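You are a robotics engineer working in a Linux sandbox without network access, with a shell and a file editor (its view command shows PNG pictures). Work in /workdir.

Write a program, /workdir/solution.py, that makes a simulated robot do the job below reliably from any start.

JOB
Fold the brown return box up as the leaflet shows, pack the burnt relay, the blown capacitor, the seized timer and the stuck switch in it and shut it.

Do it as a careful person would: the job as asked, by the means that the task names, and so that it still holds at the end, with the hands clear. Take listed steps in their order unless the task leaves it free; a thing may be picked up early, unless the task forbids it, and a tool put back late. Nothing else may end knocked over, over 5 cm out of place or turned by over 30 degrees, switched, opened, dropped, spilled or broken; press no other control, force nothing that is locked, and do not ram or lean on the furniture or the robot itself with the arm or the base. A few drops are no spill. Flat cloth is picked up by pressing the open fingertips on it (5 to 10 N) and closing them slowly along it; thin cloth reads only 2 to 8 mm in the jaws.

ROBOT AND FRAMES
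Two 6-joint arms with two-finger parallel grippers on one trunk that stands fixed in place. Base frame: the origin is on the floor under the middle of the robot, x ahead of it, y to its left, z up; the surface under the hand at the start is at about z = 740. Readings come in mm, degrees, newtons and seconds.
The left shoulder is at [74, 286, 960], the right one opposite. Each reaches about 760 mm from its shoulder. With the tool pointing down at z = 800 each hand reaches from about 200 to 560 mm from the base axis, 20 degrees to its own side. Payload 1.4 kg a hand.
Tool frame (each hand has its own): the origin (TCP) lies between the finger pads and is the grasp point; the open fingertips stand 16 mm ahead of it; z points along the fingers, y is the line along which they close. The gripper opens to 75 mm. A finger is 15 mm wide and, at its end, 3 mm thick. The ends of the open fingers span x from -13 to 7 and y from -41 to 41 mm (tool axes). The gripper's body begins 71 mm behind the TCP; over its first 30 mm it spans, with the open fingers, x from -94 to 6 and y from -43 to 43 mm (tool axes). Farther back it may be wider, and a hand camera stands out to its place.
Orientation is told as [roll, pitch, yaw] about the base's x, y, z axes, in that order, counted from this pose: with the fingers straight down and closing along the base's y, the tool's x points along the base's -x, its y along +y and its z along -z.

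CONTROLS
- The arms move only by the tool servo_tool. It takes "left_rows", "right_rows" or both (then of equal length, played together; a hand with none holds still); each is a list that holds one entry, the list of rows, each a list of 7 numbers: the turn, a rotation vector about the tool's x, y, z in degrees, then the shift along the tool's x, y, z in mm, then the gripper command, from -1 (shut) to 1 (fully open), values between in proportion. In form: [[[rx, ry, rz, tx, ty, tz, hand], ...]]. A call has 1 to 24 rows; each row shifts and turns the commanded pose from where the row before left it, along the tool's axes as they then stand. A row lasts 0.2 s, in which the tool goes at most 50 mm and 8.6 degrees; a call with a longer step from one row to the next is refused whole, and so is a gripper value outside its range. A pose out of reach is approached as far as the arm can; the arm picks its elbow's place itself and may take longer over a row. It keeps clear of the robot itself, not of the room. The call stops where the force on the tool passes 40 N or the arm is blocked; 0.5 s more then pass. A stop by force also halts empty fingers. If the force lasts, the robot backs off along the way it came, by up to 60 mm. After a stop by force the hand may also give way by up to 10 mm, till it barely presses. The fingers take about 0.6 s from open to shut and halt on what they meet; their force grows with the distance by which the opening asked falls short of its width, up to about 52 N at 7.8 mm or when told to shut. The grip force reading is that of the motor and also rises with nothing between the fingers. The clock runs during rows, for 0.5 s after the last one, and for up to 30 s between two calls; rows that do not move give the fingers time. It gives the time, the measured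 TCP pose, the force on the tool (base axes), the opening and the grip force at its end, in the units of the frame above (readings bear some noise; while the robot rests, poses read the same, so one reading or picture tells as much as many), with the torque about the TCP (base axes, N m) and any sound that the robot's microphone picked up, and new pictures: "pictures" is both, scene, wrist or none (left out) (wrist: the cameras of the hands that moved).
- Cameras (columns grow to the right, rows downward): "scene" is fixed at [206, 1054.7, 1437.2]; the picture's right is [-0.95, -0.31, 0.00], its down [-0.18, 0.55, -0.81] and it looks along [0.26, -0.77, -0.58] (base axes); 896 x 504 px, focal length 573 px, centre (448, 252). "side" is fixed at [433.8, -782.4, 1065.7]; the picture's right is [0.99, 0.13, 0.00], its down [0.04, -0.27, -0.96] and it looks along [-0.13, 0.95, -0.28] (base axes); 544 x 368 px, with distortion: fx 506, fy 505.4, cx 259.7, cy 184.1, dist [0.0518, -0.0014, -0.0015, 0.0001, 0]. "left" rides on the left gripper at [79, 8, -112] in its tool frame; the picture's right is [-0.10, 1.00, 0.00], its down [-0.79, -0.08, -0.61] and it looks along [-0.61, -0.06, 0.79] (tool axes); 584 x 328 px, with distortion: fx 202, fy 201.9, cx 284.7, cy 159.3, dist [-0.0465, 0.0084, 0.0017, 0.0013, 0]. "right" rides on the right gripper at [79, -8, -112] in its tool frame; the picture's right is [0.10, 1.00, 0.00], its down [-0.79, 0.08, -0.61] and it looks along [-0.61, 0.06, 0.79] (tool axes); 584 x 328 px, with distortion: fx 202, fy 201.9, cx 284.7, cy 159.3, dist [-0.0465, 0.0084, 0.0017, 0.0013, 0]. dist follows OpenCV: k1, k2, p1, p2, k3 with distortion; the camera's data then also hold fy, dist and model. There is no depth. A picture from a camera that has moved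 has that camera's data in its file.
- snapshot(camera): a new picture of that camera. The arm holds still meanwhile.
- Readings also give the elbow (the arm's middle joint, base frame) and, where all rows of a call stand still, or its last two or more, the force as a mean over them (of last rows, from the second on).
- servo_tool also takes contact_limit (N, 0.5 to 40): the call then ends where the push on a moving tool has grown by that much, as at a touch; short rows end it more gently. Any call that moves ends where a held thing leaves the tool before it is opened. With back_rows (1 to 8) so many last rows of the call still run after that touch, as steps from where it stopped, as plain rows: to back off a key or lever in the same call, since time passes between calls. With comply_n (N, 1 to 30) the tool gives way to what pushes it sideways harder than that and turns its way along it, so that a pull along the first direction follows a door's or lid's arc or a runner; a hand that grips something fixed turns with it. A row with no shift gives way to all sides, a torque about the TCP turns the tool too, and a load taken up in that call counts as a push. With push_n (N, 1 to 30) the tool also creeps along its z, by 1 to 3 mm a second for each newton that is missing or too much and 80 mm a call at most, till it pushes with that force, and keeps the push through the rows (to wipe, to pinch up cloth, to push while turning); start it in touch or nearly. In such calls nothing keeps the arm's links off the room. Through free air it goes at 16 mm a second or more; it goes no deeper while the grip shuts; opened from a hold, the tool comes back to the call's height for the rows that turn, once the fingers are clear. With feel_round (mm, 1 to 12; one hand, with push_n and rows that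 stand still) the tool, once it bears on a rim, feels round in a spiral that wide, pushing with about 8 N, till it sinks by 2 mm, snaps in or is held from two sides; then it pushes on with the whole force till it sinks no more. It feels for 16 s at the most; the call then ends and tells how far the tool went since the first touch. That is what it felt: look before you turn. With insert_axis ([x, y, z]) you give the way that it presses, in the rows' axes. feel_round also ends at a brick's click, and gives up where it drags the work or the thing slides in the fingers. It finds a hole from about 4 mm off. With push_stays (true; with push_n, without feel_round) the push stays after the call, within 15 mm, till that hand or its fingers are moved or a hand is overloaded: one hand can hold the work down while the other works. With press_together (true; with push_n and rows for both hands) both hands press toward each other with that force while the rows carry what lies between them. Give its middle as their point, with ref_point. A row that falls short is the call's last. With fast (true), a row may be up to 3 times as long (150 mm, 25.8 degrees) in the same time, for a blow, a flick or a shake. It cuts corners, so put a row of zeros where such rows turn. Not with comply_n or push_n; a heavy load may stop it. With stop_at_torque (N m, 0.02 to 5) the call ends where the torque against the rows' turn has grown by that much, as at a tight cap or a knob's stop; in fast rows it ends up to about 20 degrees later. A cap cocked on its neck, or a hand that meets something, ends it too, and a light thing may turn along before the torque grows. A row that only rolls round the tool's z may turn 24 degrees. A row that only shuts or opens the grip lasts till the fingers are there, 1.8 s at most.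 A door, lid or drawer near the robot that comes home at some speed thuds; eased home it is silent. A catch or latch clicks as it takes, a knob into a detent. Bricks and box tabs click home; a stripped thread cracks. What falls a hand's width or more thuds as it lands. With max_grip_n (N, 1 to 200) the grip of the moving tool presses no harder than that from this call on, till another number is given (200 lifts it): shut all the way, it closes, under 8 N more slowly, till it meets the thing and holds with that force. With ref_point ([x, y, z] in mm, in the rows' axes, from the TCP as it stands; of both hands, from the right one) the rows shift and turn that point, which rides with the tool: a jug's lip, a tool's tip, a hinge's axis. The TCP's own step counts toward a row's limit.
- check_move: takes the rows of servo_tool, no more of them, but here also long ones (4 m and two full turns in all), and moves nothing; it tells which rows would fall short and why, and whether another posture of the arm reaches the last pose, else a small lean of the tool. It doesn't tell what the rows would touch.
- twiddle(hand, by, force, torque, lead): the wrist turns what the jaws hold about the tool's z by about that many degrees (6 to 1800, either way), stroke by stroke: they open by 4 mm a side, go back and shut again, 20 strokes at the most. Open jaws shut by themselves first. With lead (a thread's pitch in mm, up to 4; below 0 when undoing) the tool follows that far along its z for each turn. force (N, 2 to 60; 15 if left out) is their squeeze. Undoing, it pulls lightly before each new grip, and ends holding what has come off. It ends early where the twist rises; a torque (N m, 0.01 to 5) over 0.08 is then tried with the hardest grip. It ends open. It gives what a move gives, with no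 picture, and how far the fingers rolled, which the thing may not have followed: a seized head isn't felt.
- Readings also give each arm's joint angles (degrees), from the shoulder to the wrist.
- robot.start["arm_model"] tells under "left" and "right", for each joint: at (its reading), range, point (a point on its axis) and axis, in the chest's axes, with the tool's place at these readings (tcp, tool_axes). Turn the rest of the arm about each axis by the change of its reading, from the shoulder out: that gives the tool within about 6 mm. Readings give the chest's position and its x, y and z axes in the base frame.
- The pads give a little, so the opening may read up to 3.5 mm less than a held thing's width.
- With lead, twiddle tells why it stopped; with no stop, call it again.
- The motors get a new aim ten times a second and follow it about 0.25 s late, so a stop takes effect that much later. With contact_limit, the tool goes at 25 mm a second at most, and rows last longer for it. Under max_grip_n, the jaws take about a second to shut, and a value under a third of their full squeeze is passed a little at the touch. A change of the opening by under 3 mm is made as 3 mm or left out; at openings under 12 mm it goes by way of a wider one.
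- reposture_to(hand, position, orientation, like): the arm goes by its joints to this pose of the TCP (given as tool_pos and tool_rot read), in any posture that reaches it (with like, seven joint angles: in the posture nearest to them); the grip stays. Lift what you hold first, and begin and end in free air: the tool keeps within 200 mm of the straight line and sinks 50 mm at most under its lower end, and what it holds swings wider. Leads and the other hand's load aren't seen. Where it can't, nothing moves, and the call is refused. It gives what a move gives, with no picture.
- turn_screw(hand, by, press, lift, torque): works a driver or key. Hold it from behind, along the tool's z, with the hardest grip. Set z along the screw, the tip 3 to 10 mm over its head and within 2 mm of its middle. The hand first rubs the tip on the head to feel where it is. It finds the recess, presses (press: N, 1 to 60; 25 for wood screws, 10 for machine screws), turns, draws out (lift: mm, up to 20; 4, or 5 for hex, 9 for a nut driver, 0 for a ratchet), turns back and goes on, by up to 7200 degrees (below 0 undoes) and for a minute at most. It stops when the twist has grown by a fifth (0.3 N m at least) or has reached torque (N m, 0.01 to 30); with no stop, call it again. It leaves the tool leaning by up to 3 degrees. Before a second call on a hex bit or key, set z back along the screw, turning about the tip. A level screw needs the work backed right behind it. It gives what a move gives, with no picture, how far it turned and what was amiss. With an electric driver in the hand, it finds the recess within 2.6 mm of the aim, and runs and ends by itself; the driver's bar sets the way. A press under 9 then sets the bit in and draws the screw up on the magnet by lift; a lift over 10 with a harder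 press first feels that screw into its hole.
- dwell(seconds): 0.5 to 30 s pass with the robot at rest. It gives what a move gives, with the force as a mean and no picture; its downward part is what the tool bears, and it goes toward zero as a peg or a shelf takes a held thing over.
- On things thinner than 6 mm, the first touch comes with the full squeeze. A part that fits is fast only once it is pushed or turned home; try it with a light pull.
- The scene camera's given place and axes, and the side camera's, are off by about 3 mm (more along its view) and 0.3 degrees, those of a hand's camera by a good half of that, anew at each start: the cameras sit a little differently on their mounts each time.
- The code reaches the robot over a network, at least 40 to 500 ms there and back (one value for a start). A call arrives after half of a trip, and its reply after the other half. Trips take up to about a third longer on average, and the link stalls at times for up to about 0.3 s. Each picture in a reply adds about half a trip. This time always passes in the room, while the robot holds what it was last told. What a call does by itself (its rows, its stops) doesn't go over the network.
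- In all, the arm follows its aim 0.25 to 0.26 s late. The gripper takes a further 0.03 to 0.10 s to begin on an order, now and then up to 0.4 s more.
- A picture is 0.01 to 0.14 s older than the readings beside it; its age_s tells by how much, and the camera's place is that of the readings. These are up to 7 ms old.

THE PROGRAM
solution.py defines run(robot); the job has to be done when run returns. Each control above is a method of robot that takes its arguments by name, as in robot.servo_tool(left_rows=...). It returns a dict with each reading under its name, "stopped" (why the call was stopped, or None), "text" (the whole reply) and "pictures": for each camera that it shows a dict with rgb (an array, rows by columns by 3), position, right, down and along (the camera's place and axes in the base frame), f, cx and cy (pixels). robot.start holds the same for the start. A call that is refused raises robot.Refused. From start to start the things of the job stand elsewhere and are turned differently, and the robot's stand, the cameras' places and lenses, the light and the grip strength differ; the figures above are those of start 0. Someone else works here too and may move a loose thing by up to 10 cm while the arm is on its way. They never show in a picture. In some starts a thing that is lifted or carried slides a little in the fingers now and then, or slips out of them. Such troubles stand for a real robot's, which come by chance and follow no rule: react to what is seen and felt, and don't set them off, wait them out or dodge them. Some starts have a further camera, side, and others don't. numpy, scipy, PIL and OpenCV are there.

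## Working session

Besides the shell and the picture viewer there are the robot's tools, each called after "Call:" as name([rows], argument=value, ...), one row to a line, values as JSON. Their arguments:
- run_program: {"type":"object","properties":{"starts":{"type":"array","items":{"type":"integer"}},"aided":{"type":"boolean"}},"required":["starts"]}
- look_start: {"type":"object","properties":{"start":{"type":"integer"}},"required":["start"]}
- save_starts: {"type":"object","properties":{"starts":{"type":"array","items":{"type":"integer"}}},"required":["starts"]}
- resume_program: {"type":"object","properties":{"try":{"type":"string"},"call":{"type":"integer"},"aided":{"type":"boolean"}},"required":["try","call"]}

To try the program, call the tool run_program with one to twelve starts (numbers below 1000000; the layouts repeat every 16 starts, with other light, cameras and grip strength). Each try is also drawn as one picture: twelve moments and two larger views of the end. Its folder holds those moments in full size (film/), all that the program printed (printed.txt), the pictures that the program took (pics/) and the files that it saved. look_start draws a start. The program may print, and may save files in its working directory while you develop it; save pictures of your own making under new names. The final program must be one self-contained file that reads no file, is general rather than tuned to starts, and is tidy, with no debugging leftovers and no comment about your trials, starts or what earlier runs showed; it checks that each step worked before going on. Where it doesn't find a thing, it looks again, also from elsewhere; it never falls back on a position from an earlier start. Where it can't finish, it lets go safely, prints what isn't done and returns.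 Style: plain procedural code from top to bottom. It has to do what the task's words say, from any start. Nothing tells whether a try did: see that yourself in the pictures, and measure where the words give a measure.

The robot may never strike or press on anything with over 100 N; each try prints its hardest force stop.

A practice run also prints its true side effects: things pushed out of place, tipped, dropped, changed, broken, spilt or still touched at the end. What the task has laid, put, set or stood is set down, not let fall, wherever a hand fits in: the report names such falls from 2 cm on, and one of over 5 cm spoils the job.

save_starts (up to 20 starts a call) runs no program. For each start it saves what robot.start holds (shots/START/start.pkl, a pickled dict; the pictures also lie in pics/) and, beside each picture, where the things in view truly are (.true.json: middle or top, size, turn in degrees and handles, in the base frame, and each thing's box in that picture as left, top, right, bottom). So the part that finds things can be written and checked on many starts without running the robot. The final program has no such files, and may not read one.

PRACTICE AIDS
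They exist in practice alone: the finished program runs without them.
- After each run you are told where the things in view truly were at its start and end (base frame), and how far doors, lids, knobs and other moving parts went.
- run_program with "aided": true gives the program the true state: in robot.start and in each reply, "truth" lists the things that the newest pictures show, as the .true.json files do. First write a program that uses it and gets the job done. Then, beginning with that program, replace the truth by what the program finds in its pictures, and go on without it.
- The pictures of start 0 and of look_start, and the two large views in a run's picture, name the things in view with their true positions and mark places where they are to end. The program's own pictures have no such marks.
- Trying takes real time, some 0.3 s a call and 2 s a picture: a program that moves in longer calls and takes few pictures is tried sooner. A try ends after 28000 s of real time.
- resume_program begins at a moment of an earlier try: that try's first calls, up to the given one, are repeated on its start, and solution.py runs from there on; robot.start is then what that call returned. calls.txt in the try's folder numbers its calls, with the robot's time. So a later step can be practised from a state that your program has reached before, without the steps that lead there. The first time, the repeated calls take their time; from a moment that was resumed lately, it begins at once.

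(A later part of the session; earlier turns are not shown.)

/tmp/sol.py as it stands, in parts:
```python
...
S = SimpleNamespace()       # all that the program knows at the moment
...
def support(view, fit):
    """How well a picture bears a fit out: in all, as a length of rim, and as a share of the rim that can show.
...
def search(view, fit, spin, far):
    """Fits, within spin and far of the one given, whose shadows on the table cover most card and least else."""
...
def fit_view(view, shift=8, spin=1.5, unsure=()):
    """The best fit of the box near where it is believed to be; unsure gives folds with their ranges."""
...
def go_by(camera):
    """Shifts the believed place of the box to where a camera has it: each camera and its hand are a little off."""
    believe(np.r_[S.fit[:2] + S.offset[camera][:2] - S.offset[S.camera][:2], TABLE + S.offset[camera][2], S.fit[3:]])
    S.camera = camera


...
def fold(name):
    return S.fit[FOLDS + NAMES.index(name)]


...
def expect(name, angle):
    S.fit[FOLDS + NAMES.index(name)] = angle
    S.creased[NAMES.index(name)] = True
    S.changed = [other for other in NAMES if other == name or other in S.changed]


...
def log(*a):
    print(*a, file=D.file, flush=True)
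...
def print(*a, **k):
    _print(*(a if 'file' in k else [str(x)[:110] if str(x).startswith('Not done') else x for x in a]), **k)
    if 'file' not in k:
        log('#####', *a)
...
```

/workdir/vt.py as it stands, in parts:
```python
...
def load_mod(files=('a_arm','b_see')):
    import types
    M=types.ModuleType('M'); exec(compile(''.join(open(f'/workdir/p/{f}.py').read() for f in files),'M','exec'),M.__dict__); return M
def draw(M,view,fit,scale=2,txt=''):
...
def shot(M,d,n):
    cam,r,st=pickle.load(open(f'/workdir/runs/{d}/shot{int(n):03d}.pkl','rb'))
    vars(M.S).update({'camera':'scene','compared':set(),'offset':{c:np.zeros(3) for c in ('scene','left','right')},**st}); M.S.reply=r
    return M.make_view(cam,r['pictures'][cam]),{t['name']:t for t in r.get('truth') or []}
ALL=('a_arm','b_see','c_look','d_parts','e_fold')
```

```bash
cd /workdir; ./lg 072_start206 0 200 all | cut -c1-230
```

```text
===== 0 find the box after call 0
 | LOCATE scene True  box(401,248,741,10) 
SPOTS (406,12) (448,-51) (515,26) (634,35) (739,-353) | TRUE rel(622,31,750,99,0) cap(410,16,750,-32,0) tim(524,38,751,2,0) swi(453,-51,750,3,0)
===== 1 clear the table after call 0
1 go L(-200,-155,189) e(1,-1,0) F(-1,1,1)
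2 go R(236,-36,96) e(2,-1,2) F(0,0,0) o75
PARTS cap(413,22,328) swi(453,-47,-175) | TRUE rel(622,31,750,99,0) cap(410,16,750,-32,0) tim(524,38,751,2,0) swi(453,-51,750,3,0)
4 go R(224,-23,49) e(-1,2,5) F(1,1,0) o75
PARTS cap(413,18,329) swi(452,-47,365) | TRUE rel(622,31,750,99,0) cap(410,16,750,-32,0) tim(524,38,751,2,0) swi(453,-51,750,3,0)
6 take_part R(228,-26,4) e(-2,2,10) F(0,-1,6) o61
7 grip R(228,-25,5) e(-2,3,10) F(0,1,4) o34
8 carry R(231,-28,35) e(3,-1,-9) F(-1,0,-2) o34
9 carry R(590,117,48) e(-1,-2,0) F(-2,-3,0) o34
10 carry R(612,122,33) e(1,2,4) F(0,6,0) o34
11 put_down R(611,120,2) e(1,2,10) F(0,0,5) o34
12 release R(610,120,55) e(-1,0,-7) F(-1,-4,-1) o49
13 go R(298,1,93) e(-2,0,-1) F(0,0,1) o75
PARTS swi(451,-49,3) tim(527,42,5) | TRUE rel(622,31,750,99,0) cap(616,-334,750,-1,0) tim(524,38,751,2,0) swi(453,-51,750,3,0)
15 go R(300,2,46) e(-1,2,3) F(-1,0,0) o75
PARTS swi(451,-48,-176) | TRUE rel(622,31,750,99,0) cap(616,-334,750,-1,0) tim(524,38,751,2,0) swi(453,-51,750,3,0)
17 take_part R(301,1,3) e(0,2,9) F(1,-1,4) o54
18 grip R(300,4,4) e(-1,5,10) F(0,-2,3) o25
19 carry R(302,-1,39) e(2,-2,-4) F(0,0,-1) o25
20 carry R(537,131,29) e(-2,-1,1) F(-1,-3,0) o25
21 put_down R(541,138,3) e(-1,4,12) F(0,-3,2) o25
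22 release R(539,135,59) e(-2,-3,-4) F(-1,-6,0) o42
23 go R(233,72,94) e(0,-1,0) F(-1,2,0) o75
PARTS tim(531,44,3) rel(633,39,105) | TRUE rel(622,31,750,99,0) cap(616,-334,750,-1,0) tim(524,38,751,2,0) swi(625,-262,750,-1,0)
25 go R(223,97,48) e(0,1,5) F(0,2,0) o75
PARTS tim(530,40,-2) | TRUE rel(622,31,750,99,0) cap(616,-334,750,-1,0) tim(524,38,751,2,0) swi(625,-262,750,-1,0)
27 take_part R(226,96,6) e(-1,2,12) F(2,-4,2) o72
28 grip R(225,99,6) e(-2,5,12) F(1,0,2) o44
29 carry R(230,91,37) e(4,-3,-9) F(0,2,-1) o44
30 carry R(598,47,34) e(-1,0,3) F(1,1,1) o44
31 put_down R(600,51,3) e(0,4,9) F(0,-2,2) o44
32 release R(599,51,59) e(-2,0,-4) F(1,-1,-2) o60
33 go R(630,-292,189) e(3,4,0) F(2,1,0) o40
34 go L(206,134,95) e(0,-2,1) F(-2,-2,0) o74
PARTS rel(638,12,102) | TRUE rel(622,31,750,99,0) cap(616,-334,750,-1,0) tim(538,-335,751,1,0) swi(625,-262,750,-1,0)
36 go R(307,193,71) e(34,-6,27) F(1,-2,0) o75
!! ['right hand out of reach, : row 22 (row 22: the arm would meet the other arm; short by 35.0 mm and 3.0 degrees)']
37 go R(306,193,71) e(34,-6,27) F(2,-2,1) o75
!! ['right hand out of reach, : row 1 (row 1: the arm would meet the other arm; short by 35.0 mm and 3.0 degrees)']
##### Trouble when trying to clear the table: the right hand was stopped on its way.
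38 go L(205,135,95) e(406,289,-94) F(-3,-4,-1) o74
!! ['left hand out of reach, : row 1 (row 1: the arm would meet the other arm; short by 26.0 mm and 0.0 degrees)']
39 go L(206,135,96) e(407,289,-93) F(0,-1,0) o74
!! ['left hand out of reach, : row 1 (row 1: the arm would meet the other arm; short by 26.0 mm and 0.0 degrees)']
##### Trouble when trying to clear the table: the left hand was stopped on its way.
40 go L(206,135,96) e(407,289,-93) F(-2,-1,0) o74
!! ['left hand out of reach, : row 1 (row 1: the arm would meet the other arm; short by 28.0 mm and 0.0 degrees)']
41 go L(206,135,96) e(407,289,-93) F(-1,-2,1) o74
!! ['left hand out of reach, : row 1 (row 1: the arm would meet the other arm; short by 27.0 mm and 0.0 degrees)']
##### Trouble when trying to clear the table: the left hand was stopped on its way.
42 go L(206,135,96) e(407,289,-93) F(-1,-1,-1) o74
!! ['left hand out of reach, : row 1 (row 1: the arm would meet the other arm; short by 26.0 mm and 0.0 degrees)']
43 go L(206,135,96) e(407,289,-93) F(0,-1,0) o74
!! ['left hand out of reach, : row 1 (row 1: the arm would meet the other arm; short by 27.0 mm and 0.0 degrees)']
##### The hands could not be drawn back: the left hand was stopped on its way.
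##### Not done: clear the table, bend the left side, bend the right side, raise the left side, raise the right side, fold in the right front ear, fold in the left front ear, fold in the right back ear
##### 0:0/0s 1:0/87s FAILED  real 336
```

```bash
cd /workdir; cat p/d_parts.py
```

```text
# ---------------------------------------------------------------- moving the parts

GRASP = np.array([-4.0, 0.0, 6.0])      # the point of the tool that goes to a part's middle
THINNEST = 12       # the least that the jaws read with a part in them
PARKING = [np.array([x, y, TABLE]) for x in (621, 546) for y in (-335, -262)]
HANDOVER = [np.array([x, y, TABLE]) for x in (450, 380, 310, 510) for y in (-100, -170, -30)]
FLAT_STATION = (400, -10, 0)        # x, y and heading for the sides and ears
MAIN_STATION = (388, -170, 90)      # for the front wall, the flap, packing and shutting
WING_STATIONS = {'right': (310, -30, 0), 'left': (318, -66, 18)}


def off_blank(place, pose):
    """How far a place is from the flat blank when that lies at x, y and heading."""
    x, y, a = np.moveaxis(np.asarray(pose, float), -1, 0)
    u = np.abs((place[0] - x) * sin(a) - (place[1] - y) * cos(a))
    v = (place[0] - x) * cos(a) + (place[1] - y) * sin(a)
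    return np.min([np.hypot(np.maximum(u - half, 0), np.maximum(np.maximum(low - v, v - high), 0))
                   for half, low, high in ((141, -137, 134), (129, 134, 268), (88, -186, 324))], 0)


def box_pose():
    return np.array([*S.origin[:2], S.heading])


def survey():
    """Rough places of the parts, seen from the next pair of lookouts."""
    S.surveys += 1
    go_both(*(lookout(hand, (S.surveys - 1) % 3) for hand in HANDS), clear=200)
    views = [upright_view(take_view(hand)) for hand in HANDS] + [take_view('scene')]
    rest('left')
    return spot_parts(views, -365 if S.surveys < 3 else -480)


def inspect(place):
    """The parts round a place as a hand's camera shows them from close by, the nearest first."""
    hand = 'right' if np.linalg.norm(place - shoulder('right')) < 665 else 'left'
    out = (place - shoulder(hand)) * [1, 1, 0]
    spot = shoulder(hand) + unit(out) * np.clip(np.linalg.norm(out), 190, 560) + 95 * UP
    for shift, lean in product((0, 30, 60), (5, -10, 20, -25, 35)):
        R = upright(heading(out), lean, out)
        if reaches(hand, spot + [shift, 0, 0], R):
            break
    if hand == 'left' or tip('left')[1] < 300:
        rest(OTHER[hand])
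    go(hand, spot + [shift, 0, 0], R, 75)
    return parts_near(take_view(hand), place)


def choose_grip(part, goals, others):
    """A hand, tool axes and opening to take a part with, and the first goal that it can be set down at."""
    picks = []
    for hand, quarter, pitch in product(HANDS, (0, 180, 90, 270), range(-25, 46, 5)):
        yaw, gap = part.yaw + quarter, min(part.size[quarter % 180 == 0] + 28, 75)
        R = upright(yaw, pitch, way(yaw))
        corners = np.vstack([BULK - GRASP, [(0, side * (gap / 2 + 6), 10) for side in (-1, 1)]]) @ R.T
        room = min(apart(part.place + corner, others) for corner in corners if corner[2] < 22)
        if all(reaches(hand, part.place + z * UP, R, GRASP) for z in (12, 62)):
            misses = sum(np.trace(Q.T @ R) > 2.6 for Q in S.missed)
            cost = abs(pitch - 15) + 25 * (quarter % 180 > 0) + 6 * max(38 - room, 0) + 15 * misses
            picks.append((cost, hand, R, gap, pitch))
    for place, yaw, steepest in goals:
        for _, hand, R, gap, pitch in sorted(picks, key=lambda pick: pick[0]):
            Q = upright(yaw, pitch, way(yaw))
            if pitch <= steepest and all(reaches(hand, place + z * UP, Q, GRASP) for z in (12, 62)):
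                return hand, R, gap, place, Q
    return None


def draw_into_reach(part, others):
    """Presses the fingertips on a part that lies where it cannot be gripped, and draws it over the table."""
    hand = min(HANDS, key=lambda hand: apart(part.place, [shoulder(hand)]))
    out, top = part.place - shoulder(hand), PART_TOP * UP
    axes = [upright(heading(out) + roll * SIGN[hand], lean, out)
            for lean in (0, -15, 15, -30, 30, -40, 40, 45, 50, 55, 60) for roll in (0, 90)]
    axes += [upright(0, lean, (-1, 0, 0)) for lean in (20, 30, 40)]
    axes = [R for R in axes if all(reaches(hand, part.place + z * UP, R) for z in (15, 55))]
    pulls = [r * way(a) for r in (50, 80, 110) for a in range(0, 360, 15)]
    pulls = [pull for pull in pulls if axes and reaches(hand, part.place + pull + top, axes[0]) and all(
        S.room_at(part.place + k * pull) and apart(part.place + k * pull, others) > 55 for k in (0.5, 1))]
    if not pulls:
        raise Trouble('the %s is out of reach' % part.name)
    R, pull = axes[0], min(pulls, key=lambda pull: apart(part.place + pull, HANDOVER))
    rest(OTHER[hand])
    go(hand, part.place + top + 35 * UP, R, 75, clear=70)
    seen = parts_near(take_view(hand), part.place, 70)
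    if seen and apart(part.place, [seen[0].place]) < 28:
        start = seen[0].place + top + lag(hand) * [1, 1, 0]
        move(hand, [to(None, gap=0), to(start + 12 * UP, rows=4), pressing(hand, start, R, -4 * UP)], step=10)
        move(hand, [pressing(hand, start + k * pull, R, 2 * unit(pull) - 4 * UP) for k in (0, 0.5, 1)], step=12)
        part.place = tip(hand) * [1, 1, 0] + TABLE * UP
        move(hand, [to(tip(hand), R), to(tip(hand) + 60 * UP)])


def take_part(part, goals, others):
    """Picks a part up. Gives the hand and where to put it, or None if it is no longer or not yet held."""
    relays = [(place, heading(place - shoulder(hand)), 45) for hand in HANDS[::-1] for place in HANDOVER
              if apart(place, others + [part.place]) > 75 and S.room_at(place)]
    choice = choose_grip(part, goals + relays, others)
    if not choice:
        return draw_into_reach(part, others)
    hand, R, gap, goal, Q = choice
    if hand == 'left':
        rest('right')
    go(hand, part.place + 55 * UP, R, 75, GRASP, 70)
    seen = parts_near(take_view(hand), part.place, 70)
    twist = wrap(seen[0].yaw - part.yaw, 180 if part.name in PARTS else 90) if seen else 90
    if abs(twist) > 20 or apart(part.place, [seen[0].place]) > 28:
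        return None
    R = turn(UP, twist) @ R
    part.place = seen[0].place
    ahead = lag(hand, GRASP) * [1, 1, 0]
    move(hand, [to(part.place + ahead + 50 * UP, R, gap), to(part.place + ahead + 26 * UP),
                to(part.place + ahead + 6 * UP, rows=4)], GRASP, step=15)
    S.level = tip(hand, GRASP)[2] - TABLE
    settle(hand, part.place + S.level * UP, GRASP)
    widest = gap - 20 if len(S.missed) < 2 and gap < 75 else 75
    if THINNEST < grip(hand, 20) < widest and S.level < 27:
        S.carrying, S.missed = (hand, part.place, R), []
        if carry(hand, part.place + (S.level + 40) * UP, R, 0):
            return hand, goal, Q
    S.missed.append(R)
    release(hand, 75, 45 * UP)
    return None


def carry(hand, place, R, clear):
    """Takes the held part to a place. If it slips out, notes where it is to be looked for and tells so."""
    for _ in range(3):
        arrived = move(hand, route(hand, place, R, None, GRASP, clear), GRASP, step=25)
        if (opening(hand) if arrived else grip(hand, 20)) < THINNEST:
            S.carrying = None
            S.spots.append(tip(hand, GRASP) * [1, 1, 0] + TABLE * UP)
            return False
        if np.linalg.norm(tip(hand, GRASP) - place) < 25:
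            return True
    raise Trouble('the %s hand was stopped on its way' % hand)


def put_down(hand, place, R, clear):
    """Sets the held part down and lets it go. Tells whether it was held till then."""
    if not carry(hand, place + (S.level + 25) * UP, R, S.level + clear):
        return False
    move(hand, [to(place + lag(hand, GRASP) * [1, 1, 0] + (S.level - 12) * UP)], GRASP, step=7)
    S.carrying = None
    release(hand, np.clip(opening(hand) + 16, 35, 75), 60 * UP)
    return True


def park_parts():
    """Moves the parts out of the way, as far as there is room for them."""
    S.room_at = lambda place: off_blank(place, box_pose()) > 40
    for _ in range(30):
        if len(S.parked) == len(PARTS):
            return
        S.spots = [spot for spot in S.spots if apart(spot, S.parked) > 45]
        if not S.spots:
            S.spots = survey()
            continue
        S.spots.sort(key=lambda spot: (apart(spot, PARKING) > 70, off_blank(spot, FLAT_STATION), spot[0]))
        seen = [part for part in inspect(S.spots.pop(0)) if apart(part.place, S.parked) > 45]
        if not seen:
            continue
        part = seen[0]
        S.spots = [other.place for other in seen[1:]] + [
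            spot for spot in S.spots if apart(spot, [other.place for other in seen]) > 45]
        others = S.spots + S.parked
        free = [place for place in PARKING if apart(place, others) > 58 and S.room_at(place)]
        if not free:
            S.spots.append(part.place)
            return
        taken = take_part(part, [(free[0], 0, 45)], others)
        if not taken:
            S.spots.append(part.place)
        elif put_down(*taken, 44):
            (S.parked if taken[1] is free[0] else S.spots).append(taken[1])
    raise Trouble('only %d of the parts were found' % len(S.parked))


# ---------------------------------------------------------------- pushing the flat blank into place

MIDDLE, SPREAD = 65, 185        # v of the blank's centre of friction, and the radius at which that friction acts
OUTLINE = np.array([(side * u, v) for side in (-1, 1) for u, v in (
    (88, -186), (135, -132), (141, 0), (137, 128), (129, 190), (129, 260), (70, 324))], float)


def list_pushes():
    """Pushes on the blank's edge, which turn it, and drags on its face, which don't.

    For each: the point that it acts on, the way in from the edge, the motion (u, v, turn) and its length."""
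    edges = [((side * u, v), (-side * du, dv)) for side in (-1, 1) for u, vs, du, dv in (
        (140, (-105, -55, 0, 40, 65, 100), 1, 0), (128, (200, 240), 1, 0), (112, [-137], 0, 1),
        (65, [-184], 0, 1), (0, [-184], 0, 1), (108, [268], 0.35, -0.94), (45, [324], 0, -1)) for v in vs]
    pushes = []
    for (point, inward), slant, length in product(edges, (-22, 0, 22), (20, 45, 80, 130)):
        lever, (du, dv, _) = np.subtract(point, (0, MIDDLE)), way(heading(inward) + slant)
        spin = (lever[0] * dv - lever[1] * du) / SPREAD ** 2
        scale = length / np.hypot(du - spin * lever[1], dv + spin * lever[0])
        pushes.append((*point, *inward, du * scale, dv * scale, np.degrees(spin * scale), length))
    home = np.array([S.U, S.V])[:, :2] @ (FLAT_STATION - box_pose())[:2]
    shifts = [home] + [length * way(a)[:2] for length in (40, 85, 140) for a in range(0, 360, 24)]
    for point, shift in product(((0, 0), (0, 205), (-50, 0), (50, 0), (0, -55)), shifts):
        pushes.append((*point, 0, 0, *shift, 0, np.linalg.norm(shift)))
    return np.array(pushes)


def placed(poses, points):
    """x and y of points (u, v) of the box when it lies at poses (x, y, heading)."""
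    a, u, v = poses[..., 2], points[..., 0], points[..., 1]
    return poses[..., :2] + np.stack([u * sin(a) + v * cos(a), v * sin(a) - u * cos(a)], -1)


def pushed(poses, pushes, share=1.0):
    """The poses of the blank after a share of each push."""
    du, dv, spin = np.moveaxis(share * pushes[..., 4:7], -1, 0)
    middle = placed(poses, np.array([0, MIDDLE]))
    a = poses[..., 2] + spin / 2
    middle = middle + np.sinc(spin / 360)[..., None] * np.stack([du * sin(a) + dv * cos(a),
                                                                  dv * sin(a) - du * cos(a)], -1)
    turned = np.concatenate([middle, (a + spin / 2)[..., None]], -1)
    return np.concatenate([placed(turned, np.array([0, -MIDDLE])), turned[..., 2:]], -1)


def stroke(pushes):
    """How much farther than the blank the fingertip goes: in a drag it slips."""
    return np.where(pushes[..., 2:4].any(-1, keepdims=True), 1, 1.35)


def misplaced(poses, station):
    """How far poses are from a station; up to 1 will do."""
    off = poses - np.array(station)
    return np.sqrt((off[..., 0] / 20) ** 2 + (off[..., 1] / 25) ** 2 + (wrap(off[..., 2]) / 8) ** 2)


def pushing_hand(start, end):
    """For the ways of a fingertip: whether the left hand is the one to go them, and whether it can."""
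    far = [np.maximum(*(np.linalg.norm(p - shoulder(hand)[:2], axis=-1) for p in (start, end))) for hand in HANDS]
    near = [np.minimum(*(np.linalg.norm(p - shoulder(hand)[:2], axis=-1) for p in (start, end))) for hand in HANDS]
    away = [np.maximum((unit(end - start) * unit(end - shoulder(hand)[:2])).sum(-1), 0) for hand in HANDS]
    cost = [np.where((n > 190) & (f < 570 - 110 * a ** 2), np.abs(f - 350), 999) for n, f, a in zip(near, far, away)]
    return cost[0] < cost[1], np.minimum(*cost) < 999


def plan_push(futile):
    """The first of a few pushes that take the blank to its station, clear of the leaflet, the parts and the edge."""
    pushes, poses, firsts, costs = list_pushes(), box_pose()[None], np.array([-1]), np.zeros(1)
    corners = placed(poses[0], OUTLINE)
    best = (np.inf, None)
    for _ in range(6):
        i, k = np.indices((len(poses), len(pushes))).reshape(2, -1)
        ends = pushed(poses[i], pushes[k])
        start = placed(poses[i], pushes[k, :2] - 30 * pushes[k, 2:4])
        end = placed(pushed(poses[i], pushes[k], stroke(pushes[k])), pushes[k, :2])
        good = pushing_hand(start, end)[1] & on_free_ground(start + 35) & on_free_ground(end + 35)
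        good &= np.minimum(start[:, 0], end[:, 0]) > max(S.near_edge, 255)
        for point in futile:
            good &= (firsts[i] >= 0) | (pushes[k, :2] != point).any(1)
        for place in S.parked + S.spots:
            good &= np.minimum(*(np.linalg.norm(p - place[:2], axis=1) for p in (start, end))) > 55
        i, k, ends = i[good], k[good], ends[good]
        cost = costs[i] + 1 + pushes[k, 7] / 250
        order = np.argsort(cost + 0.4 * misplaced(ends, FLAT_STATION))[:6000]
        i, k, ends, cost = i[order], k[order], ends[order], cost[order]
        good = np.ones(len(i), bool)
        for between in (pushed(poses[i], pushes[k], 0.5), ends):
            points = placed(between[:, None], OUTLINE)
            good &= on_free_ground(points).all(1) & (points[..., 0].max(1) < max(790, corners[:, 0].max()))
            good &= points[..., 0].min(1) > min(150, corners[:, 0].min() - 10)
            for place in S.parked + S.spots:
                good &= off_blank(place, between) > min(42, off_blank(place, box_pose()) - 3)
        _, kept = np.unique(np.round(ends[good] / [20, 20, 8]), axis=0, return_index=True)
        kept = np.flatnonzero(good)[np.sort(kept)[:120]]
        if not len(kept):
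            break
        poses, firsts, costs = ends[kept], np.where(firsts[i[kept]] < 0, k[kept], firsts[i[kept]]), cost[kept]
        totals = costs + 2 * np.maximum(misplaced(poses, FLAT_STATION) - 0.5, 0)
        best = min(best, (totals.min(), firsts[totals.argmin()]))
        if best[0] < costs.min() + 1:
            break
    if best[1] is None:
        raise Trouble('the blank cannot be pushed into place')
    return pushes[best[1]]


def push_points(push):
    """The way of the fingertip through a push or a drag."""
    points = [placed(box_pose(), push[:2] - 30 * push[2:4])]
    points += [placed(pushed(box_pose(), push, share * stroke(push)), push[:2] + 4 * push[2:4])
               for share in (0.05, 0.25, 0.5, 0.75, 1)]
    return [np.array([*point, TABLE]) for point in points]


def sliding_axes(hand, point, onward):
    """Tool axes for a fingertip that slides over the table. It must not lean into its way, or it would jam."""
    out = unit(point - shoulder(hand))
    side = np.cross(UP, out)
    lean = np.interp(np.linalg.norm(point - shoulder(hand)), [400, 570], [0, 30]) * out
    for most in (18, 9, 0):
        tilt = lean - np.clip((lean @ onward + 4) * (side @ onward) / ((side @ onward) ** 2 + 0.05), -most, most) * side + 0.01 * out
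        R = upright(heading(out), np.linalg.norm(tilt), tilt)
        if reaches(hand, point, R):
            break
    return swing_to_reach(hand, R[:, 1], [(point, R), (point + 60 * UP, R)]) @ R


def push_blank():
    """Takes the flat blank to its station, with a fingertip that slides on the table or presses on the card."""
    futile = []
    for _ in range(24):
        if misplaced(box_pose(), FLAT_STATION) < 1.15:
            return
        push = plan_push(futile)
        points = push_points(push)
        onward = unit(points[-1] - points[0])
        hand = 'left' if pushing_hand(points[0][:2], points[-1][:2])[0] else 'right'
        axes = [sliding_axes(hand, point, onward) for point in points]
        rest(OTHER[hand])
        go(hand, points[0] + 70 * UP, axes[0], 0, clear=70)
        look(hand)
        before, points, ahead = box_pose(), push_points(push), lag(hand) * [1, 1, 0]
        move(hand, [to(points[0] + ahead + 18 * UP), to(points[0] + ahead - 9 * UP, rows=4)])
        depth = (tip(hand)[2] - TABLE) * UP
        path = [pressing(hand, point + depth, R, 2.5 * onward - 3 * UP) for point, R in zip(points, axes)]
        move(hand, path, step=14)
        short = np.clip((points[-1] - tip(hand)) @ onward, 0, 35)
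        if short > 10:
            move(hand, [to(path[-1][0] + short * onward + 2 * UP)], step=14)
        move(hand, [to(tip(hand) - 4 * onward + 15 * UP, axes[-1]), to(tip(hand) - 10 * onward + 90 * UP)])
        S.fit[[0, 1, FOLDS]] = pushed(before, push)
        if not locate(take_view('scene'), 25, 130):
            find_again()
        go_by(hand)
        moved = np.linalg.norm(placed(box_pose(), push[:2]) - placed(before, push[:2]))
        futile = futile + [push[:2]] if moved < 0.3 * push[7] else []
    raise Trouble('the blank would not go into place')


def first_look():
    """Finds the blank, and roughly the parts, in the first pictures."""
    if not locate(S.first_views[0], 180, 230):
        find_again()
    corners = placed(box_pose(), OUTLINE)
    S.bounds = np.vstack([corners + 12, (474, 9999), (9999, 215)])
    far_left = table_grid(475, 800, 285, 560, 12)
    S.board = far_left[~on_free_ground(far_left)]       # where the foot of the leaflet's board may be
    S.near_edge = corners[:, 0].min() + 15
    S.spots = spot_parts(S.first_views[:1] + [upright_view(view) for view in S.first_views[1:]], -365)


def clear_table():
    """Parks the parts and pushes the blank to where both hands reach it."""
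    rest('left')
    park_parts()
    if not locate(take_view('scene')):
        find_again()
    push_blank()
    park_parts()
    if len(S.parked) < len(PARTS):
        raise Trouble('there is no room to put the parts aside')
```

```bash
cd /workdir; python3 - <<'E'
import glob,re,collections
C=collections.defaultdict(list)
for d in sorted(glob.glob('runs/064_*')+glob.glob('runs/072_*')):
    L=open(d+'/log.txt').read().split('\n'); step=0
    for i,l in enumerate(L):
        m=re.match(r'===== (\d+)',l)
        if m: step=int(m[1])
        if '!!' in l and 'click' not in l:
            f=L[i-1].split()[2]; n=L[i-1].split()[3]
            k=re.search(r'\(row (\d+): ([^;(]*).*short by ([\d.]+) mm and ([\d.]+)',l)
            key=(step,f,k[2].strip()[:32] if k else re.sub(r'\d+','',l.strip()[4:75]))
            C[key].append(d[5:8]+'/'+d[-3:]+(':%s/%s,%s'%(k[1],n[1:],k[3][:-2]) if k else ''))
for k,v in sorted(C.items()): print(k,len(v),' '.join(v[:5]))
E
```

```text
(1, 'put_down>carry', "'stopped in row  (right hand): the held thing left the tool; the comm") 1 072/193
(1, 'put_down>carry', "'stopped in row  (right hand): the held thing left the tool; the comma") 2 072/198 072/205
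(1, 'rest>go', 'the arm would meet the other arm') 6 072/206:1/20,26 072/206:1/20,26 072/206:1/20,28 072/206:1/20,27 072/206:1/20,26
(1, 'take_part>go', 'the arm would meet the other arm') 2 072/206:22/23,35 072/206:1/2,35
(2, 'bend_side>lift_edge', 'the arm would meet the other arm') 8 064/181:6/6,11 064/181:7/8,5 064/187:8/8,5 064/189:6/6,11 064/189:8/8,9
(3, 'bend_side>lift_edge', 'the arm would meet the other arm') 23 064/176:6/6,14 064/176:5/6,12 064/177:6/7,9 064/177:6/9,7 064/177:6/9,4
(4, 'raise_side>get_under', "'stopped in row  (left hand): the force on the tool passed its limit a") 1 064/179
(4, 'raise_side>go', 'the arm would meet the other arm') 3 064/176:4/5,13 064/183:4/4,6 072/192:4/4,3
(4, 'raise_side>sweep', "'stopped in row  (left hand): the force on the tool passed its limit ") 1 072/192
(4, 'raise_side>sweep', "'stopped in row  (left hand): the force on the tool passed its limit a") 1 064/189
(4, 'raise_side>sweep', "'stopped in row  (right hand): the force on the tool passed its limit ") 2 064/183 072/192
(5, 'raise_side>get_under', "'stopped in row  (right hand): the force on the tool passed its limit ") 1 072/202
(5, 'raise_side>go', 'the arm would meet the other arm') 1 072/198:5/6,9
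(5, 'raise_side>sweep', "'stopped in row  (right hand): the force on the tool passed its limit ") 1 072/192
(6, 'poise>go_both', 'the arm would meet the other arm') 6 072/194:1/7,4 072/196:1/7,4 072/197:1/7,5 072/198:1/7,12 072/199:1/6,4
(7, 'fold_ear>unpin', "'stopped in row  (left hand): the held thing left the tool; the comman") 1 072/198
(8, 'fold_ear>swing_ear', "'stopped in row  (right hand): the held thing left the tool; the comm") 3 072/192 072/194 072/202
(9, 'fold_ear>swing_ear', "'stopped in row  (left hand): the held thing left the tool; the comma") 2 064/176 072/194
(10, 'fold_front>roll_front', "'stopped in row  (right hand): the force on the tool passed its limit") 1 064/184
(10, 'fold_front>roll_front', "'stopped in row  (right hand): the force on the tool passed its limit ") 3 064/184 064/184 064/190
(10, 'fold_front>roll_front', "'stopped in row  (right hand): the held thing left the tool; the comma") 31 064/176 064/181 064/181 064/187 064/189
(10, 'fold_front>seat_tabs', "'stopped in row  (right hand): the force on the tool passed its limit") 1 064/185
(10, 'fold_front>seat_tabs', "'stopped in row  (right hand): the force on the tool passed its limit ") 1 064/190
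(10, 'go_both>go', 'joint 4 at its end') 2 064/183:1/1,21 072/196:1/1,17
(10, 'poise>go_both', 'joint 4 at its end') 3 064/183:1/1,27 072/196:19/24,27 072/199:1/1,17
(10, 'roll_front>get_under', "'stopped in row  (right hand): the force on the tool passed its limit ") 1 064/181
(10, 'stand_front>get_under', 'joint 4 at its end') 1 072/196:2/7,10
(12, 'fold_on_lid>sweep', "'stopped in row  (right hand): the force on the tool passed its limit ") 1 072/204
(13, 'fold_on_lid>get_under', "'stopped in row  (left hand): the force on the tool passed its limit a") 4 064/179 064/183 064/183 064/183
(13, 'fold_on_lid>sweep', "'stopped in row  (left hand): the force on the tool passed its limit a") 1 072/200
(16, 'pack_part>put_down', "'stopped in row  (right hand): the held thing left the tool; the comma") 1 064/181
(16, 'put_down>release', "'stopped in row  (right hand): the force on the tool passed its limit ") 1 064/179
(16, 'take_part>grip', "'stopped in row  (right hand): the held thing left the tool; the comma") 1 064/181
(17, 'run>shut_lid', 'the arm would meet the other arm') 2 072/200:3/9,8 072/200:9/10,4
(17, 'tuck_flap>move_both', "'stopped in row  (right hand): the held thing left the tool; the comma") 5 072/192 072/194 072/200 072/200 072/200
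```

```bash
cd /workdir; cat > t45.py <<'E'
from vt import *
import sys
M=load_mod(ALL); S=M.S
ims=[]
view,T=shot(M,'072_start196',273)
print(M.fold('front wall'),S.origin,S.offset,S.camera)
M.go_by('right'); g=S.fit.copy(); print(g[:3])
un=[('front wall',0,60)]
fit=M.fit_view(view,8,1.5,un); print(fit[:9],M.support(view,fit))
ims.append(draw(M,view,fit,1.5,'fit'))
for fw in (15,22,30):
    M.expect('front wall',fw); f=M.fit_view(view,12,1.5,[('front wall',fw-4,fw+4)]); print(fw,f[:9],M.support(view,f))
    if fw==22: ims.append(draw(M,view,f,1.5,'fw22'))
cv2.imwrite('v/t45.png',np.hstack(ims))
E
python3 t45.py
```

```text
22.0 [ 387.3 -172.2  740.9] {'scene': array([0., 0., 0.]), 'left': array([-5.3, -5.5,  0.4]), 'right': array([ -3.1, -10.9,   2. ])} left
[ 389.6 -177.6  742. ]
[ 406.  -189.8  742.4    4.6    5.8   -3.6   96.    41.3    0. ] (np.float64(50.38994620461983), np.float64(59.15225316233594), np.float64(0.8403068046901084))
15 [ 407.5 -156.3  745.1    3.6    4.9   -2.2   95.    23.1    0. ] (np.float64(60.54938551947176), np.float64(65.43223189871914), np.float64(0.976132957759839))
22 [ 407.5 -156.4  745.     3.6    4.9   -2.3   95.    23.2   -0. ] (np.float64(60.54434701102786), np.float64(65.46576765537992), np.float64(0.9760179840817819))
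30 [ 409.  -190.7  743.3    4.5    6.2   -2.8   95.1   34.4    0. ] (np.float64(45.75124765865923), np.float64(56.781139261015696), np.float64(0.8407159543615602))
```

View /workdir/v/t45.png

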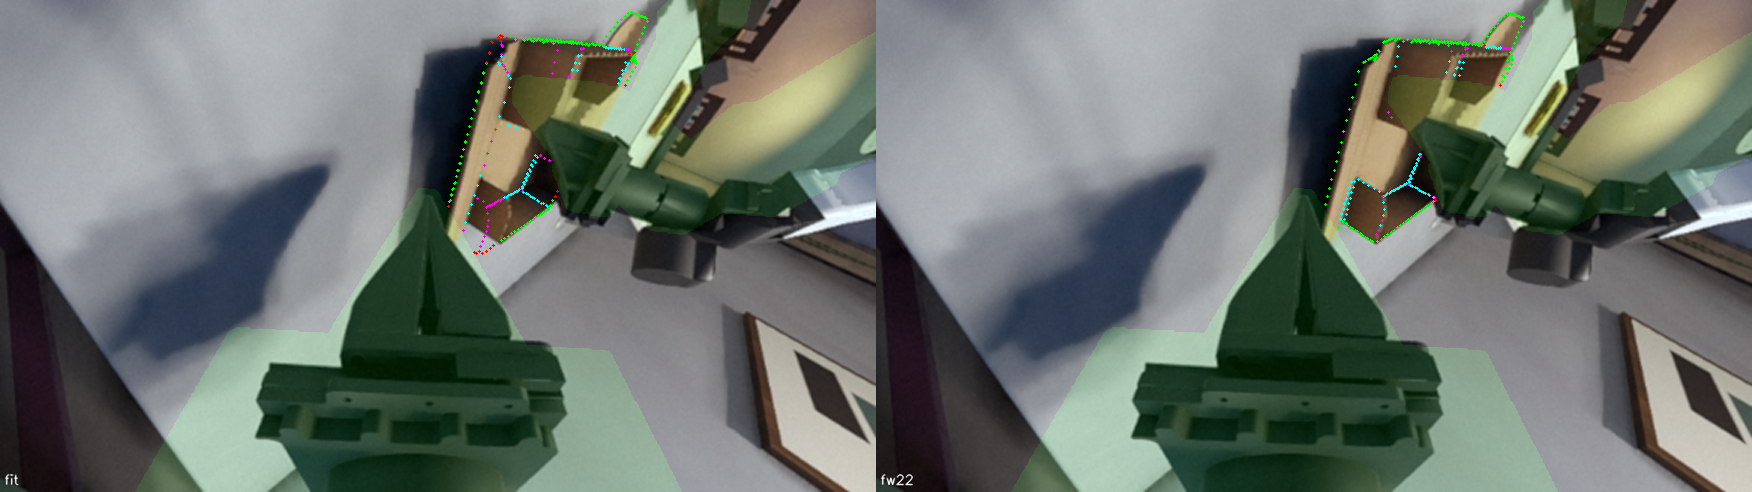

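```bash
cd /workdir; cat > t46.py <<'E'
import glob,re,pickle,numpy as np
SH={'right front ear': 'RFe', 'left front ear': 'LFe', 'right back ear': 'RBe', 'left back ear': 'LBe', 'right side': 'RS','left side': 'LS', 'front wall': 'FW', 'wall top': 'WT', 'inner wall': 'IW', 'back wall': 'BW', 'lid': 'LID','left wing': 'LW', 'right wing': 'RW', 'flap': 'FL'}
def ang(l): return {k:int(v) for k,v in re.findall(r'\b([A-Z]{2,3}e?)=(-?\d+)',l)}
out=[]
for d in sorted(glob.glob('runs/072_*')):
    L=open(d+'/log.txt').read().split('\n'); step=0; true={}
    for i,l in enumerate(L):
        m=re.match(r'===== (\d+)',l)
        if m: step=int(m[1])
        m=re.match(r'(\d+) +(\S+) (left|right) TRUE',l)
        if m and L[i+1].strip().startswith('FIT ') and 'good' in L[i+1] and 'FIT FLAP' not in L[i+1] and 'SHUT' not in L[i+1]:
            f=L[i+1]; true=ang(l); fa=ang(f); g=float(re.search(r'good (\S+)',f)[1])
            a=re.search(r'(\[\d+, [\d.]+, \[.*\]\])',f); a=eval(a[1]) if a else None
            tb=np.array([float(x) for x in re.search(r'box\((\S+) ',l)[1].split(',')]) if 'box(' in l else None
            fb=np.array([float(x) for x in re.search(r'box\((\S+)\)',f)[1].split(',')])
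            bad={SH[n]:(fa.get(SH[n],0),true[SH[n]]) for n,_,_ in (a[2] if a else []) if SH[n] in true and abs(fa.get(SH[n],0)-true[SH[n]])>10}
            out.append((d[5:],int(m[1]),step,m[2],m[3],g,a,true,tb,fb))
            e=None if tb is None else (fb-tb)
            if bad or g<0.62 or e is not None and (np.hypot(*e[:2])>32 or abs(e[3])>7): print(d[-3:],m[1],step,m[2],m[3],g,bad,e)
pickle.dump(out,open('looks72.pkl','wb')); print(len(out),np.mean([o[5]<0.88 for o in out]))
import collections
C=collections.defaultdict(list)
for o in out:
    if o[8] is not None: C[(o[2],o[3].split('>')[0],o[4],bool(o[6]))].append((o[5],*(o[9]-o[8])))
for k,v in C.items():
    v=np.array(v); print(k,len(v),'share %.2f min %.2f'%(v[:,0].mean(),v[:,0].min()),v[:,1:].mean(0).round(),v[:,1:].std(0).round()) if v[:,0].mean()<0.84 else 0
E
python3 t46.py
```

```text
192 113 3 bend_side>look right 0.93 {'LS': (14, 30)} [ 9. -1.  1.  0.]
192 185 5 raise_side>look left 0.77 {'RS': (23, 65)} [ 7.  7. -7. -2.]
192 199 5 raise_side>look left 0.82 {'RS': (45, 66)} [15. 17. -5. -2.]
192 303 9 poise>look right 0.57 {} [  2. -13.   4.  -4.]
192 402 12 poise>look left 0.57 {} [ 4.  7. -8. -1.]
192 403 12 fold_on_lid>look right 0.03 {} [7. 0. 0. 0.]
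192 432 13 fold_on_lid>look left 0.06 {} [-1. -1. -9. -1.]
192 448 13 fold_on_lid>look left 0.07 {} [ 0.  2. -9. -1.]
192 464 13 fold_on_lid>look left 0.06 {} [ 1.  2. -9. -1.]
192 503 14 fold_on_lid>look left 0.36 {'FL': (73, 61)} [-5. 16. -6. -1.]
193 224 6 fold_ear>look right 0.9 {'RFe': (101, 86)} [-6. -4. -1. -1.]
193 239 7 fold_ear>look left 0.65 {'LFe': (85, 62)} [-5. -3.  0.  4.]
193 254 8 fold_ear>look right 0.59 {} [ -4. -12.  -1.   1.]
193 264 8 fold_ear>look right 0.61 {} [-1. -2. -2.  1.]
193 269 8 fold_ear>look right 0.61 {} [ -4. -10.  -3.   1.]
193 304 10 poise>look left 0.48 {} [  3. -14.   3.   1.]
193 381 13 poise>look right 0.44 {} [ 2.  1. -3.  0.]
193 382 13 fold_on_lid>look left 0.19 {} [ 7.  0. -2.  0.]
193 400 13 fold_on_lid>look left 0.41 {} [ 7.  3. -2.  0.]
193 421 13 fold_on_lid>look left 0.56 {} [ 7.  3. -2. -1.]
193 446 13 poise>look right 0.6 {} [ 3.  2. -2.  0.]
193 447 13 fold_on_lid>look left 0.42 {} [ 6.  1. -2.  0.]
193 469 13 fold_on_lid>look left 0.51 {} [ 8.  3. -2.  0.]
193 491 13 fold_on_lid>look left 0.48 {} [ 8.  3. -2. -1.]
193 516 13 poise>look right 0.56 {} [ 2.  3. -2.  1.]
193 517 13 fold_on_lid>look left 0.37 {} [ 6.  2. -2.  1.]
193 539 13 fold_on_lid>look left 0.28 {} [ 8.  3. -2.  0.]
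193 559 13 fold_on_lid>look left 0.55 {} [10.  3. -2.  0.]
194 85 3 bend_side>look right 0.93 {'LS': (13, 27)} [ 7.  0. -1.  1.]
194 146 5 raise_side>look left 0.7 {'RS': (42, 61)} [-1.  4. -2.  0.]
194 193 6 fold_ear>look right 0.87 {'RFe': (98, 87)} [-5. -5.  0. -1.]
194 208 7 fold_ear>look left 0.95 {'LFe': (88, 75)} [-3.  8. -2.  0.]
194 228 9 take_wall>look right 0.31 {} [12. -9.  3. -6.]
194 252 10 take_wall>look right 0.43 {} [-4. -9.  4. -2.]
194 260 10 take_wall>look right 0.56 {} [-20. -12.   2.  -2.]
194 319 12 fold_on_lid>look right 0.53 {} [ 4.  3. -1. -1.]
194 336 12 fold_on_lid>look right 0.01 {} [ 7. -1. -1.  0.]
194 364 13 poise>look right 0.46 {} [ 3.  1. -1.  0.]
194 365 13 fold_on_lid>look left 0.06 {} [-3.  3. -5.  0.]
194 389 14 poise>look right 0.58 {} [-2.  0. -1.  0.]
194 421 16 pack_part>look right 0.48 {} [-2.  3. -2.  0.]
194 434 16 pack_part>look right 0.54 {} [-1.  3. -2.  0.]
194 447 16 pack_part>look right 0.33 {} [1. 7. 0. 1.]
194 460 16 pack_part>look right 0.47 {} [ 0.  4. -1.  0.]
194 465 16 parts_in_box>look right 0.54 {} [ 0.  5. -3.  0.]
194 467 17 stand_back>look right 0.91 {'FL': (69, 51)} [3. 2. 2. 0.]
196 273 10 stand_front>look right 0.84 {'FW': (41, 22)} [ 13. -29.   1.  -1.]
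196 295 10 take_wall>look right 0.69 {} [  3. -68.   0.   0.]
197 178 3 bend_side>look right 0.94 {'LS': (14, 27)} [ 3.  4. -7.  1.]
197 221 4 raise_side>look right 0.89 {'LBe': (-24, -41)} [-5. 15. -2.  1.]
197 235 4 raise_side>look right 0.84 {'LBe': (-23, -43)} [-5. 15. -4.  1.]
198 141 4 raise_side>look right 0.96 {'LS': (50, 61)} [ 4.  4. -5.  1.]
198 233 6 fold_ear>look right 0.88 {'RFe': (102, 86)} [-4.  0. -4.  0.]
198 271 7 fold_ear>look left 0.5 {'LFe': (92, 124)} [  2.   1. -21.  -1.]
198 274 8 poise>look left 0.48 {} [15. 11. -2.  1.]
198 286 8 fold_ear>look right 0.54 {} [-1. -8. -4.  1.]
198 411 13 fold_on_lid>look left 0.08 {} [13. -9. -6.  2.]
198 436 14 poise>look right 0.44 {} [11.  5. -5.  2.]
198 506 16 pack_part>look right 0.57 {} [ 2. -2. -2.  3.]
199 158 3 bend_side>look right 0.91 {'LS': (14, 28)} [ 8. -2. -1.  1.]
199 173 4 raise_side>look right 0.96 {'LBe': (-16, -34)} [-1.  5.  1.  0.]
199 187 4 raise_side>look right 0.95 {'LBe': (-25, -37)} [-1.  7.  1.  0.]
199 204 5 poise>look left 0.6 {} [-5.  8.  7. -1.]
199 262 8 fold_ear>look right 0.79 {'RBe': (76, 89)} [ 1. -8.  1. -1.]
199 268 8 poise>look left 0.37 {} [-5.  8.  8.  0.]
199 386 13 poise>look right 0.46 {} [ 0.  9.  0. -3.]
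199 387 13 fold_on_lid>look left 0.27 {} [-10.   7.   1.  -2.]
200 129 5 raise_side>look left 0.95 {'RBe': (-25, -38)} [-3.  4.  0.  2.]
200 143 5 raise_side>look left 0.87 {'RBe': (-25, -41)} [-4.  5.  1.  2.]
200 157 6 fold_ear>look right 0.84 {'RFe': (102, 89)} [-11.   2.   0.   1.]
200 172 7 fold_ear>look left 0.79 {'LFe': (102, 87)} [-10.  12.   1.   2.]
200 206 10 take_wall>look right 0.56 {} [ -4. -12.   4.   1.]
200 305 13 fold_on_lid>look left 0.08 {} [ 3.  0. -2.  1.]
200 322 13 fold_on_lid>look left 0.07 {} [ 5.  0. -2.  1.]
200 341 13 fold_on_lid>look left 0.07 {} [ 5.  0. -2.  1.]
200 364 13 fold_on_lid>look left 0.08 {} [ 4.  0. -2.  0.]
200 385 13 fold_on_lid>look left 0.09 {} [ 5.  1. -2.  2.]
200 409 14 poise>look right 0.56 {} [ 5.  3. -2.  3.]
200 410 14 fold_on_lid>look left 0.58 {} [10.  4.  0.  2.]
200 479 16 pack_part>look right 0.59 {} [-1. -2. -2.  2.]
202 91 3 bend_side>look right 0.95 {'LS': (12, 24)} [ 4.  1.  1. -0.]
202 150 5 raise_side>look left 0.89 {'RBe': (-17, -33)} [ -1. -10.   0.  -1.]
202 181 7 fold_ear>look left 0.78 {'LFe': (88, 59)} [-9.  2.  1.  5.]
202 200 9 poise>look right 0.49 {} [-6. -4.  8. -2.]
202 296 12 fold_on_lid>look right 0.26 {} [ 5.  2.  4. -1.]
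202 312 12 fold_on_lid>look right 0.07 {} [13. -1.  3.  0.]
202 347 12 fold_on_lid>look right 0.31 {} [9. 0. 3. 0.]
202 380 12 fold_on_lid>look right 0.4 {} [11.  0.  3. -1.]
204 183 6 fold_ear>look right 0.74 {'RFe': (101, 88)} [-11.   0.   3.  -1.]
204 232 10 take_wall>look right 0.56 {} [-3.  4.  1.  0.]
204 321 12 poise>look left 0.58 {} [ 4.  1. -6.  1.]
204 322 12 fold_on_lid>look right 0.2 {} [  2. -12.   1.   1.]
204 341 12 poise>look left 0.55 {} [ 5.  2. -6.  1.]
204 342 12 fold_on_lid>look right 0.38 {} [  1. -12.   1.   1.]
204 382 12 poise>look left 0.56 {} [ 7.  6. -5.  0.]
204 383 12 fold_on_lid>look right 0.31 {} [ 5. -8.  0.  0.]
204 398 12 poise>look left 0.5 {} [ 6.  6. -6. -1.]
204 399 12 fold_on_lid>look right 0.27 {} [ 4. -8.  1.  0.]
204 419 12 fold_on_lid>look right 0.48 {} [ 3. -9.  1.  0.]
204 434 12 poise>look left 0.53 {} [ 6.  4. -5.  0.]
204 435 12 fold_on_lid>look right 0.48 {} [ 4. -9.  1.  0.]
204 450 12 poise>look left 0.45 {} [ 6.  4. -6.  0.]
204 451 12 fold_on_lid>look right 0.1 {} [ 6. -9.  1.  0.]
205 164 6 fold_ear>look right 0.8 {'RFe': (101, 88)} [-11.  -1.  -3.   0.]
205 281 12 poise>look left 0.28 {} [  4. -18.   8.   1.]
205 282 12 fold_on_lid>look right 0.0 {} [-2. -5. -4.  0.]
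205 298 12 poise>look left 0.24 {} [  9. -14.   7.   1.]
205 299 12 fold_on_lid>look right 0.0 {} [ 4. -5. -3.  0.]
205 328 13 poise>look right 0.41 {} [ 6. -3. -1.  1.]
205 329 13 fold_on_lid>look left 0.09 {} [ 9. -3.  6.  1.]
205 342 13 poise>look right 0.5 {} [10. -4. -5.  2.]
205 343 13 fold_on_lid>look left 0.14 {} [11. -3.  5.  2.]
205 358 13 poise>look right 0.52 {} [ 8. -5. -4.  2.]
205 359 13 fold_on_lid>look left 0.07 {} [ 9. -2.  5.  2.]
205 377 13 poise>look right 0.57 {} [ 7. -6. -4.  3.]
205 378 13 fold_on_lid>look left 0.11 {} [ 4. -6.  5.  3.]
205 398 13 fold_on_lid>look left 0.56 {} [ 8. -4.  5.  2.]
205 413 13 poise>look right 0.42 {} [11. -7. -5.  3.]
205 414 13 fold_on_lid>look left 0.04 {} [ 9. -5.  5.  2.]
205 437 13 fold_on_lid>look left 0.14 {} [ 8. -5.  5.  2.]
205 462 13 fold_on_lid>look left 0.42 {} [10. -5.  5.  3.]
205 483 13 poise>look right 0.54 {} [10. -8. -5.  3.]
205 484 13 fold_on_lid>look left 0.05 {} [11. -5.  5.  3.]
908 0.38876651982378857
(5, 'take_wall', 'left', False) 2 share 0.78 min 0.70 [ 2.  3. -6. -0.] [2. 8. 0. 0.]
(6, 'poise', 'left', False) 12 share 0.84 min 0.62 [ 1.  2. -1. -0.] [4. 7. 4. 1.]
(6, 'slide', 'right', False) 1 share 0.80 min 0.80 [ 3. -3.  0. -1.] [0. 0. 0. 0.]
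(8, 'poise', 'left', False) 13 share 0.82 min 0.37 [0. 2. 1. 1.] [5. 6. 4. 1.]
(8, 'fold_ear', 'right', True) 37 share 0.84 min 0.54 [ 1.  0.  0. -0.] [3. 7. 2. 2.]
(9, 'poise', 'right', False) 11 share 0.78 min 0.49 [-2. -2. -0. -1.] [3. 5. 4. 2.]
(10, 'take_wall', 'right', False) 23 share 0.78 min 0.43 [-2. -5. -0. -0.] [ 5. 16.  3.  1.]
(10, 'poise', 'left', False) 10 share 0.78 min 0.48 [-2. -2.  3. -0.] [5. 8. 4. 2.]
(11, 'take_wall', 'right', False) 10 share 0.79 min 0.67 [-4. -1.  2. -0.] [4. 8. 3. 2.]
(12, 'poise', 'left', False) 37 share 0.81 min 0.24 [ 3. -2. -0.  0.] [4. 6. 4. 1.]
(12, 'fold_on_lid', 'right', False) 37 share 0.62 min 0.00 [ 5. -3. -0.  0.] [4. 4. 3. 1.]
(13, 'poise', 'right', False) 37 share 0.72 min 0.41 [ 4.  0. -2.  0.] [3. 6. 2. 2.]
(13, 'fold_on_lid', 'left', False) 37 share 0.37 min 0.04 [ 4.  2. -0.  0.] [6. 6. 4. 2.]
(14, 'poise', 'right', False) 4 share 0.64 min 0.44 [ 2.  2. -2.  1.] [6. 2. 2. 2.]
(14, 'fold_on_lid', 'left', False) 4 share 0.68 min 0.58 [ 4.  0. -3.  0.] [8. 3. 2. 2.]
(14, 'fold_on_lid', 'left', True) 4 share 0.72 min 0.36 [ 4. 11. -4.  1.] [9. 4. 2. 2.]
(15, 'poise', 'right', False) 4 share 0.82 min 0.77 [ 0.  0. -4.  1.] [1. 2. 2. 2.]
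(15, 'raise_back', 'left', True) 4 share 0.73 min 0.64 [ 5.  4. -4.  1.] [8. 4. 2. 2.]
(15, 'raise_back', 'right', True) 4 share 0.81 min 0.77 [ 0. -0. -2.  1.] [1. 4. 2. 2.]
(16, 'pack_part', 'right', False) 16 share 0.66 min 0.33 [ 0. -0. -1.  1.] [2. 4. 2. 2.]
(16, 'parts_in_box', 'right', False) 4 share 0.72 min 0.54 [-0. -2. -4.  1.] [1. 4. 1. 2.]
(9, 'take_wall', 'right', False) 2 share 0.59 min 0.31 [ 6. -4. -1. -2.] [6. 6. 4. 4.]
(9, 'slide', 'right', False) 2 share 0.76 min 0.67 [ 5. -0. -3. -2.] [3. 2. 3. 4.]
```

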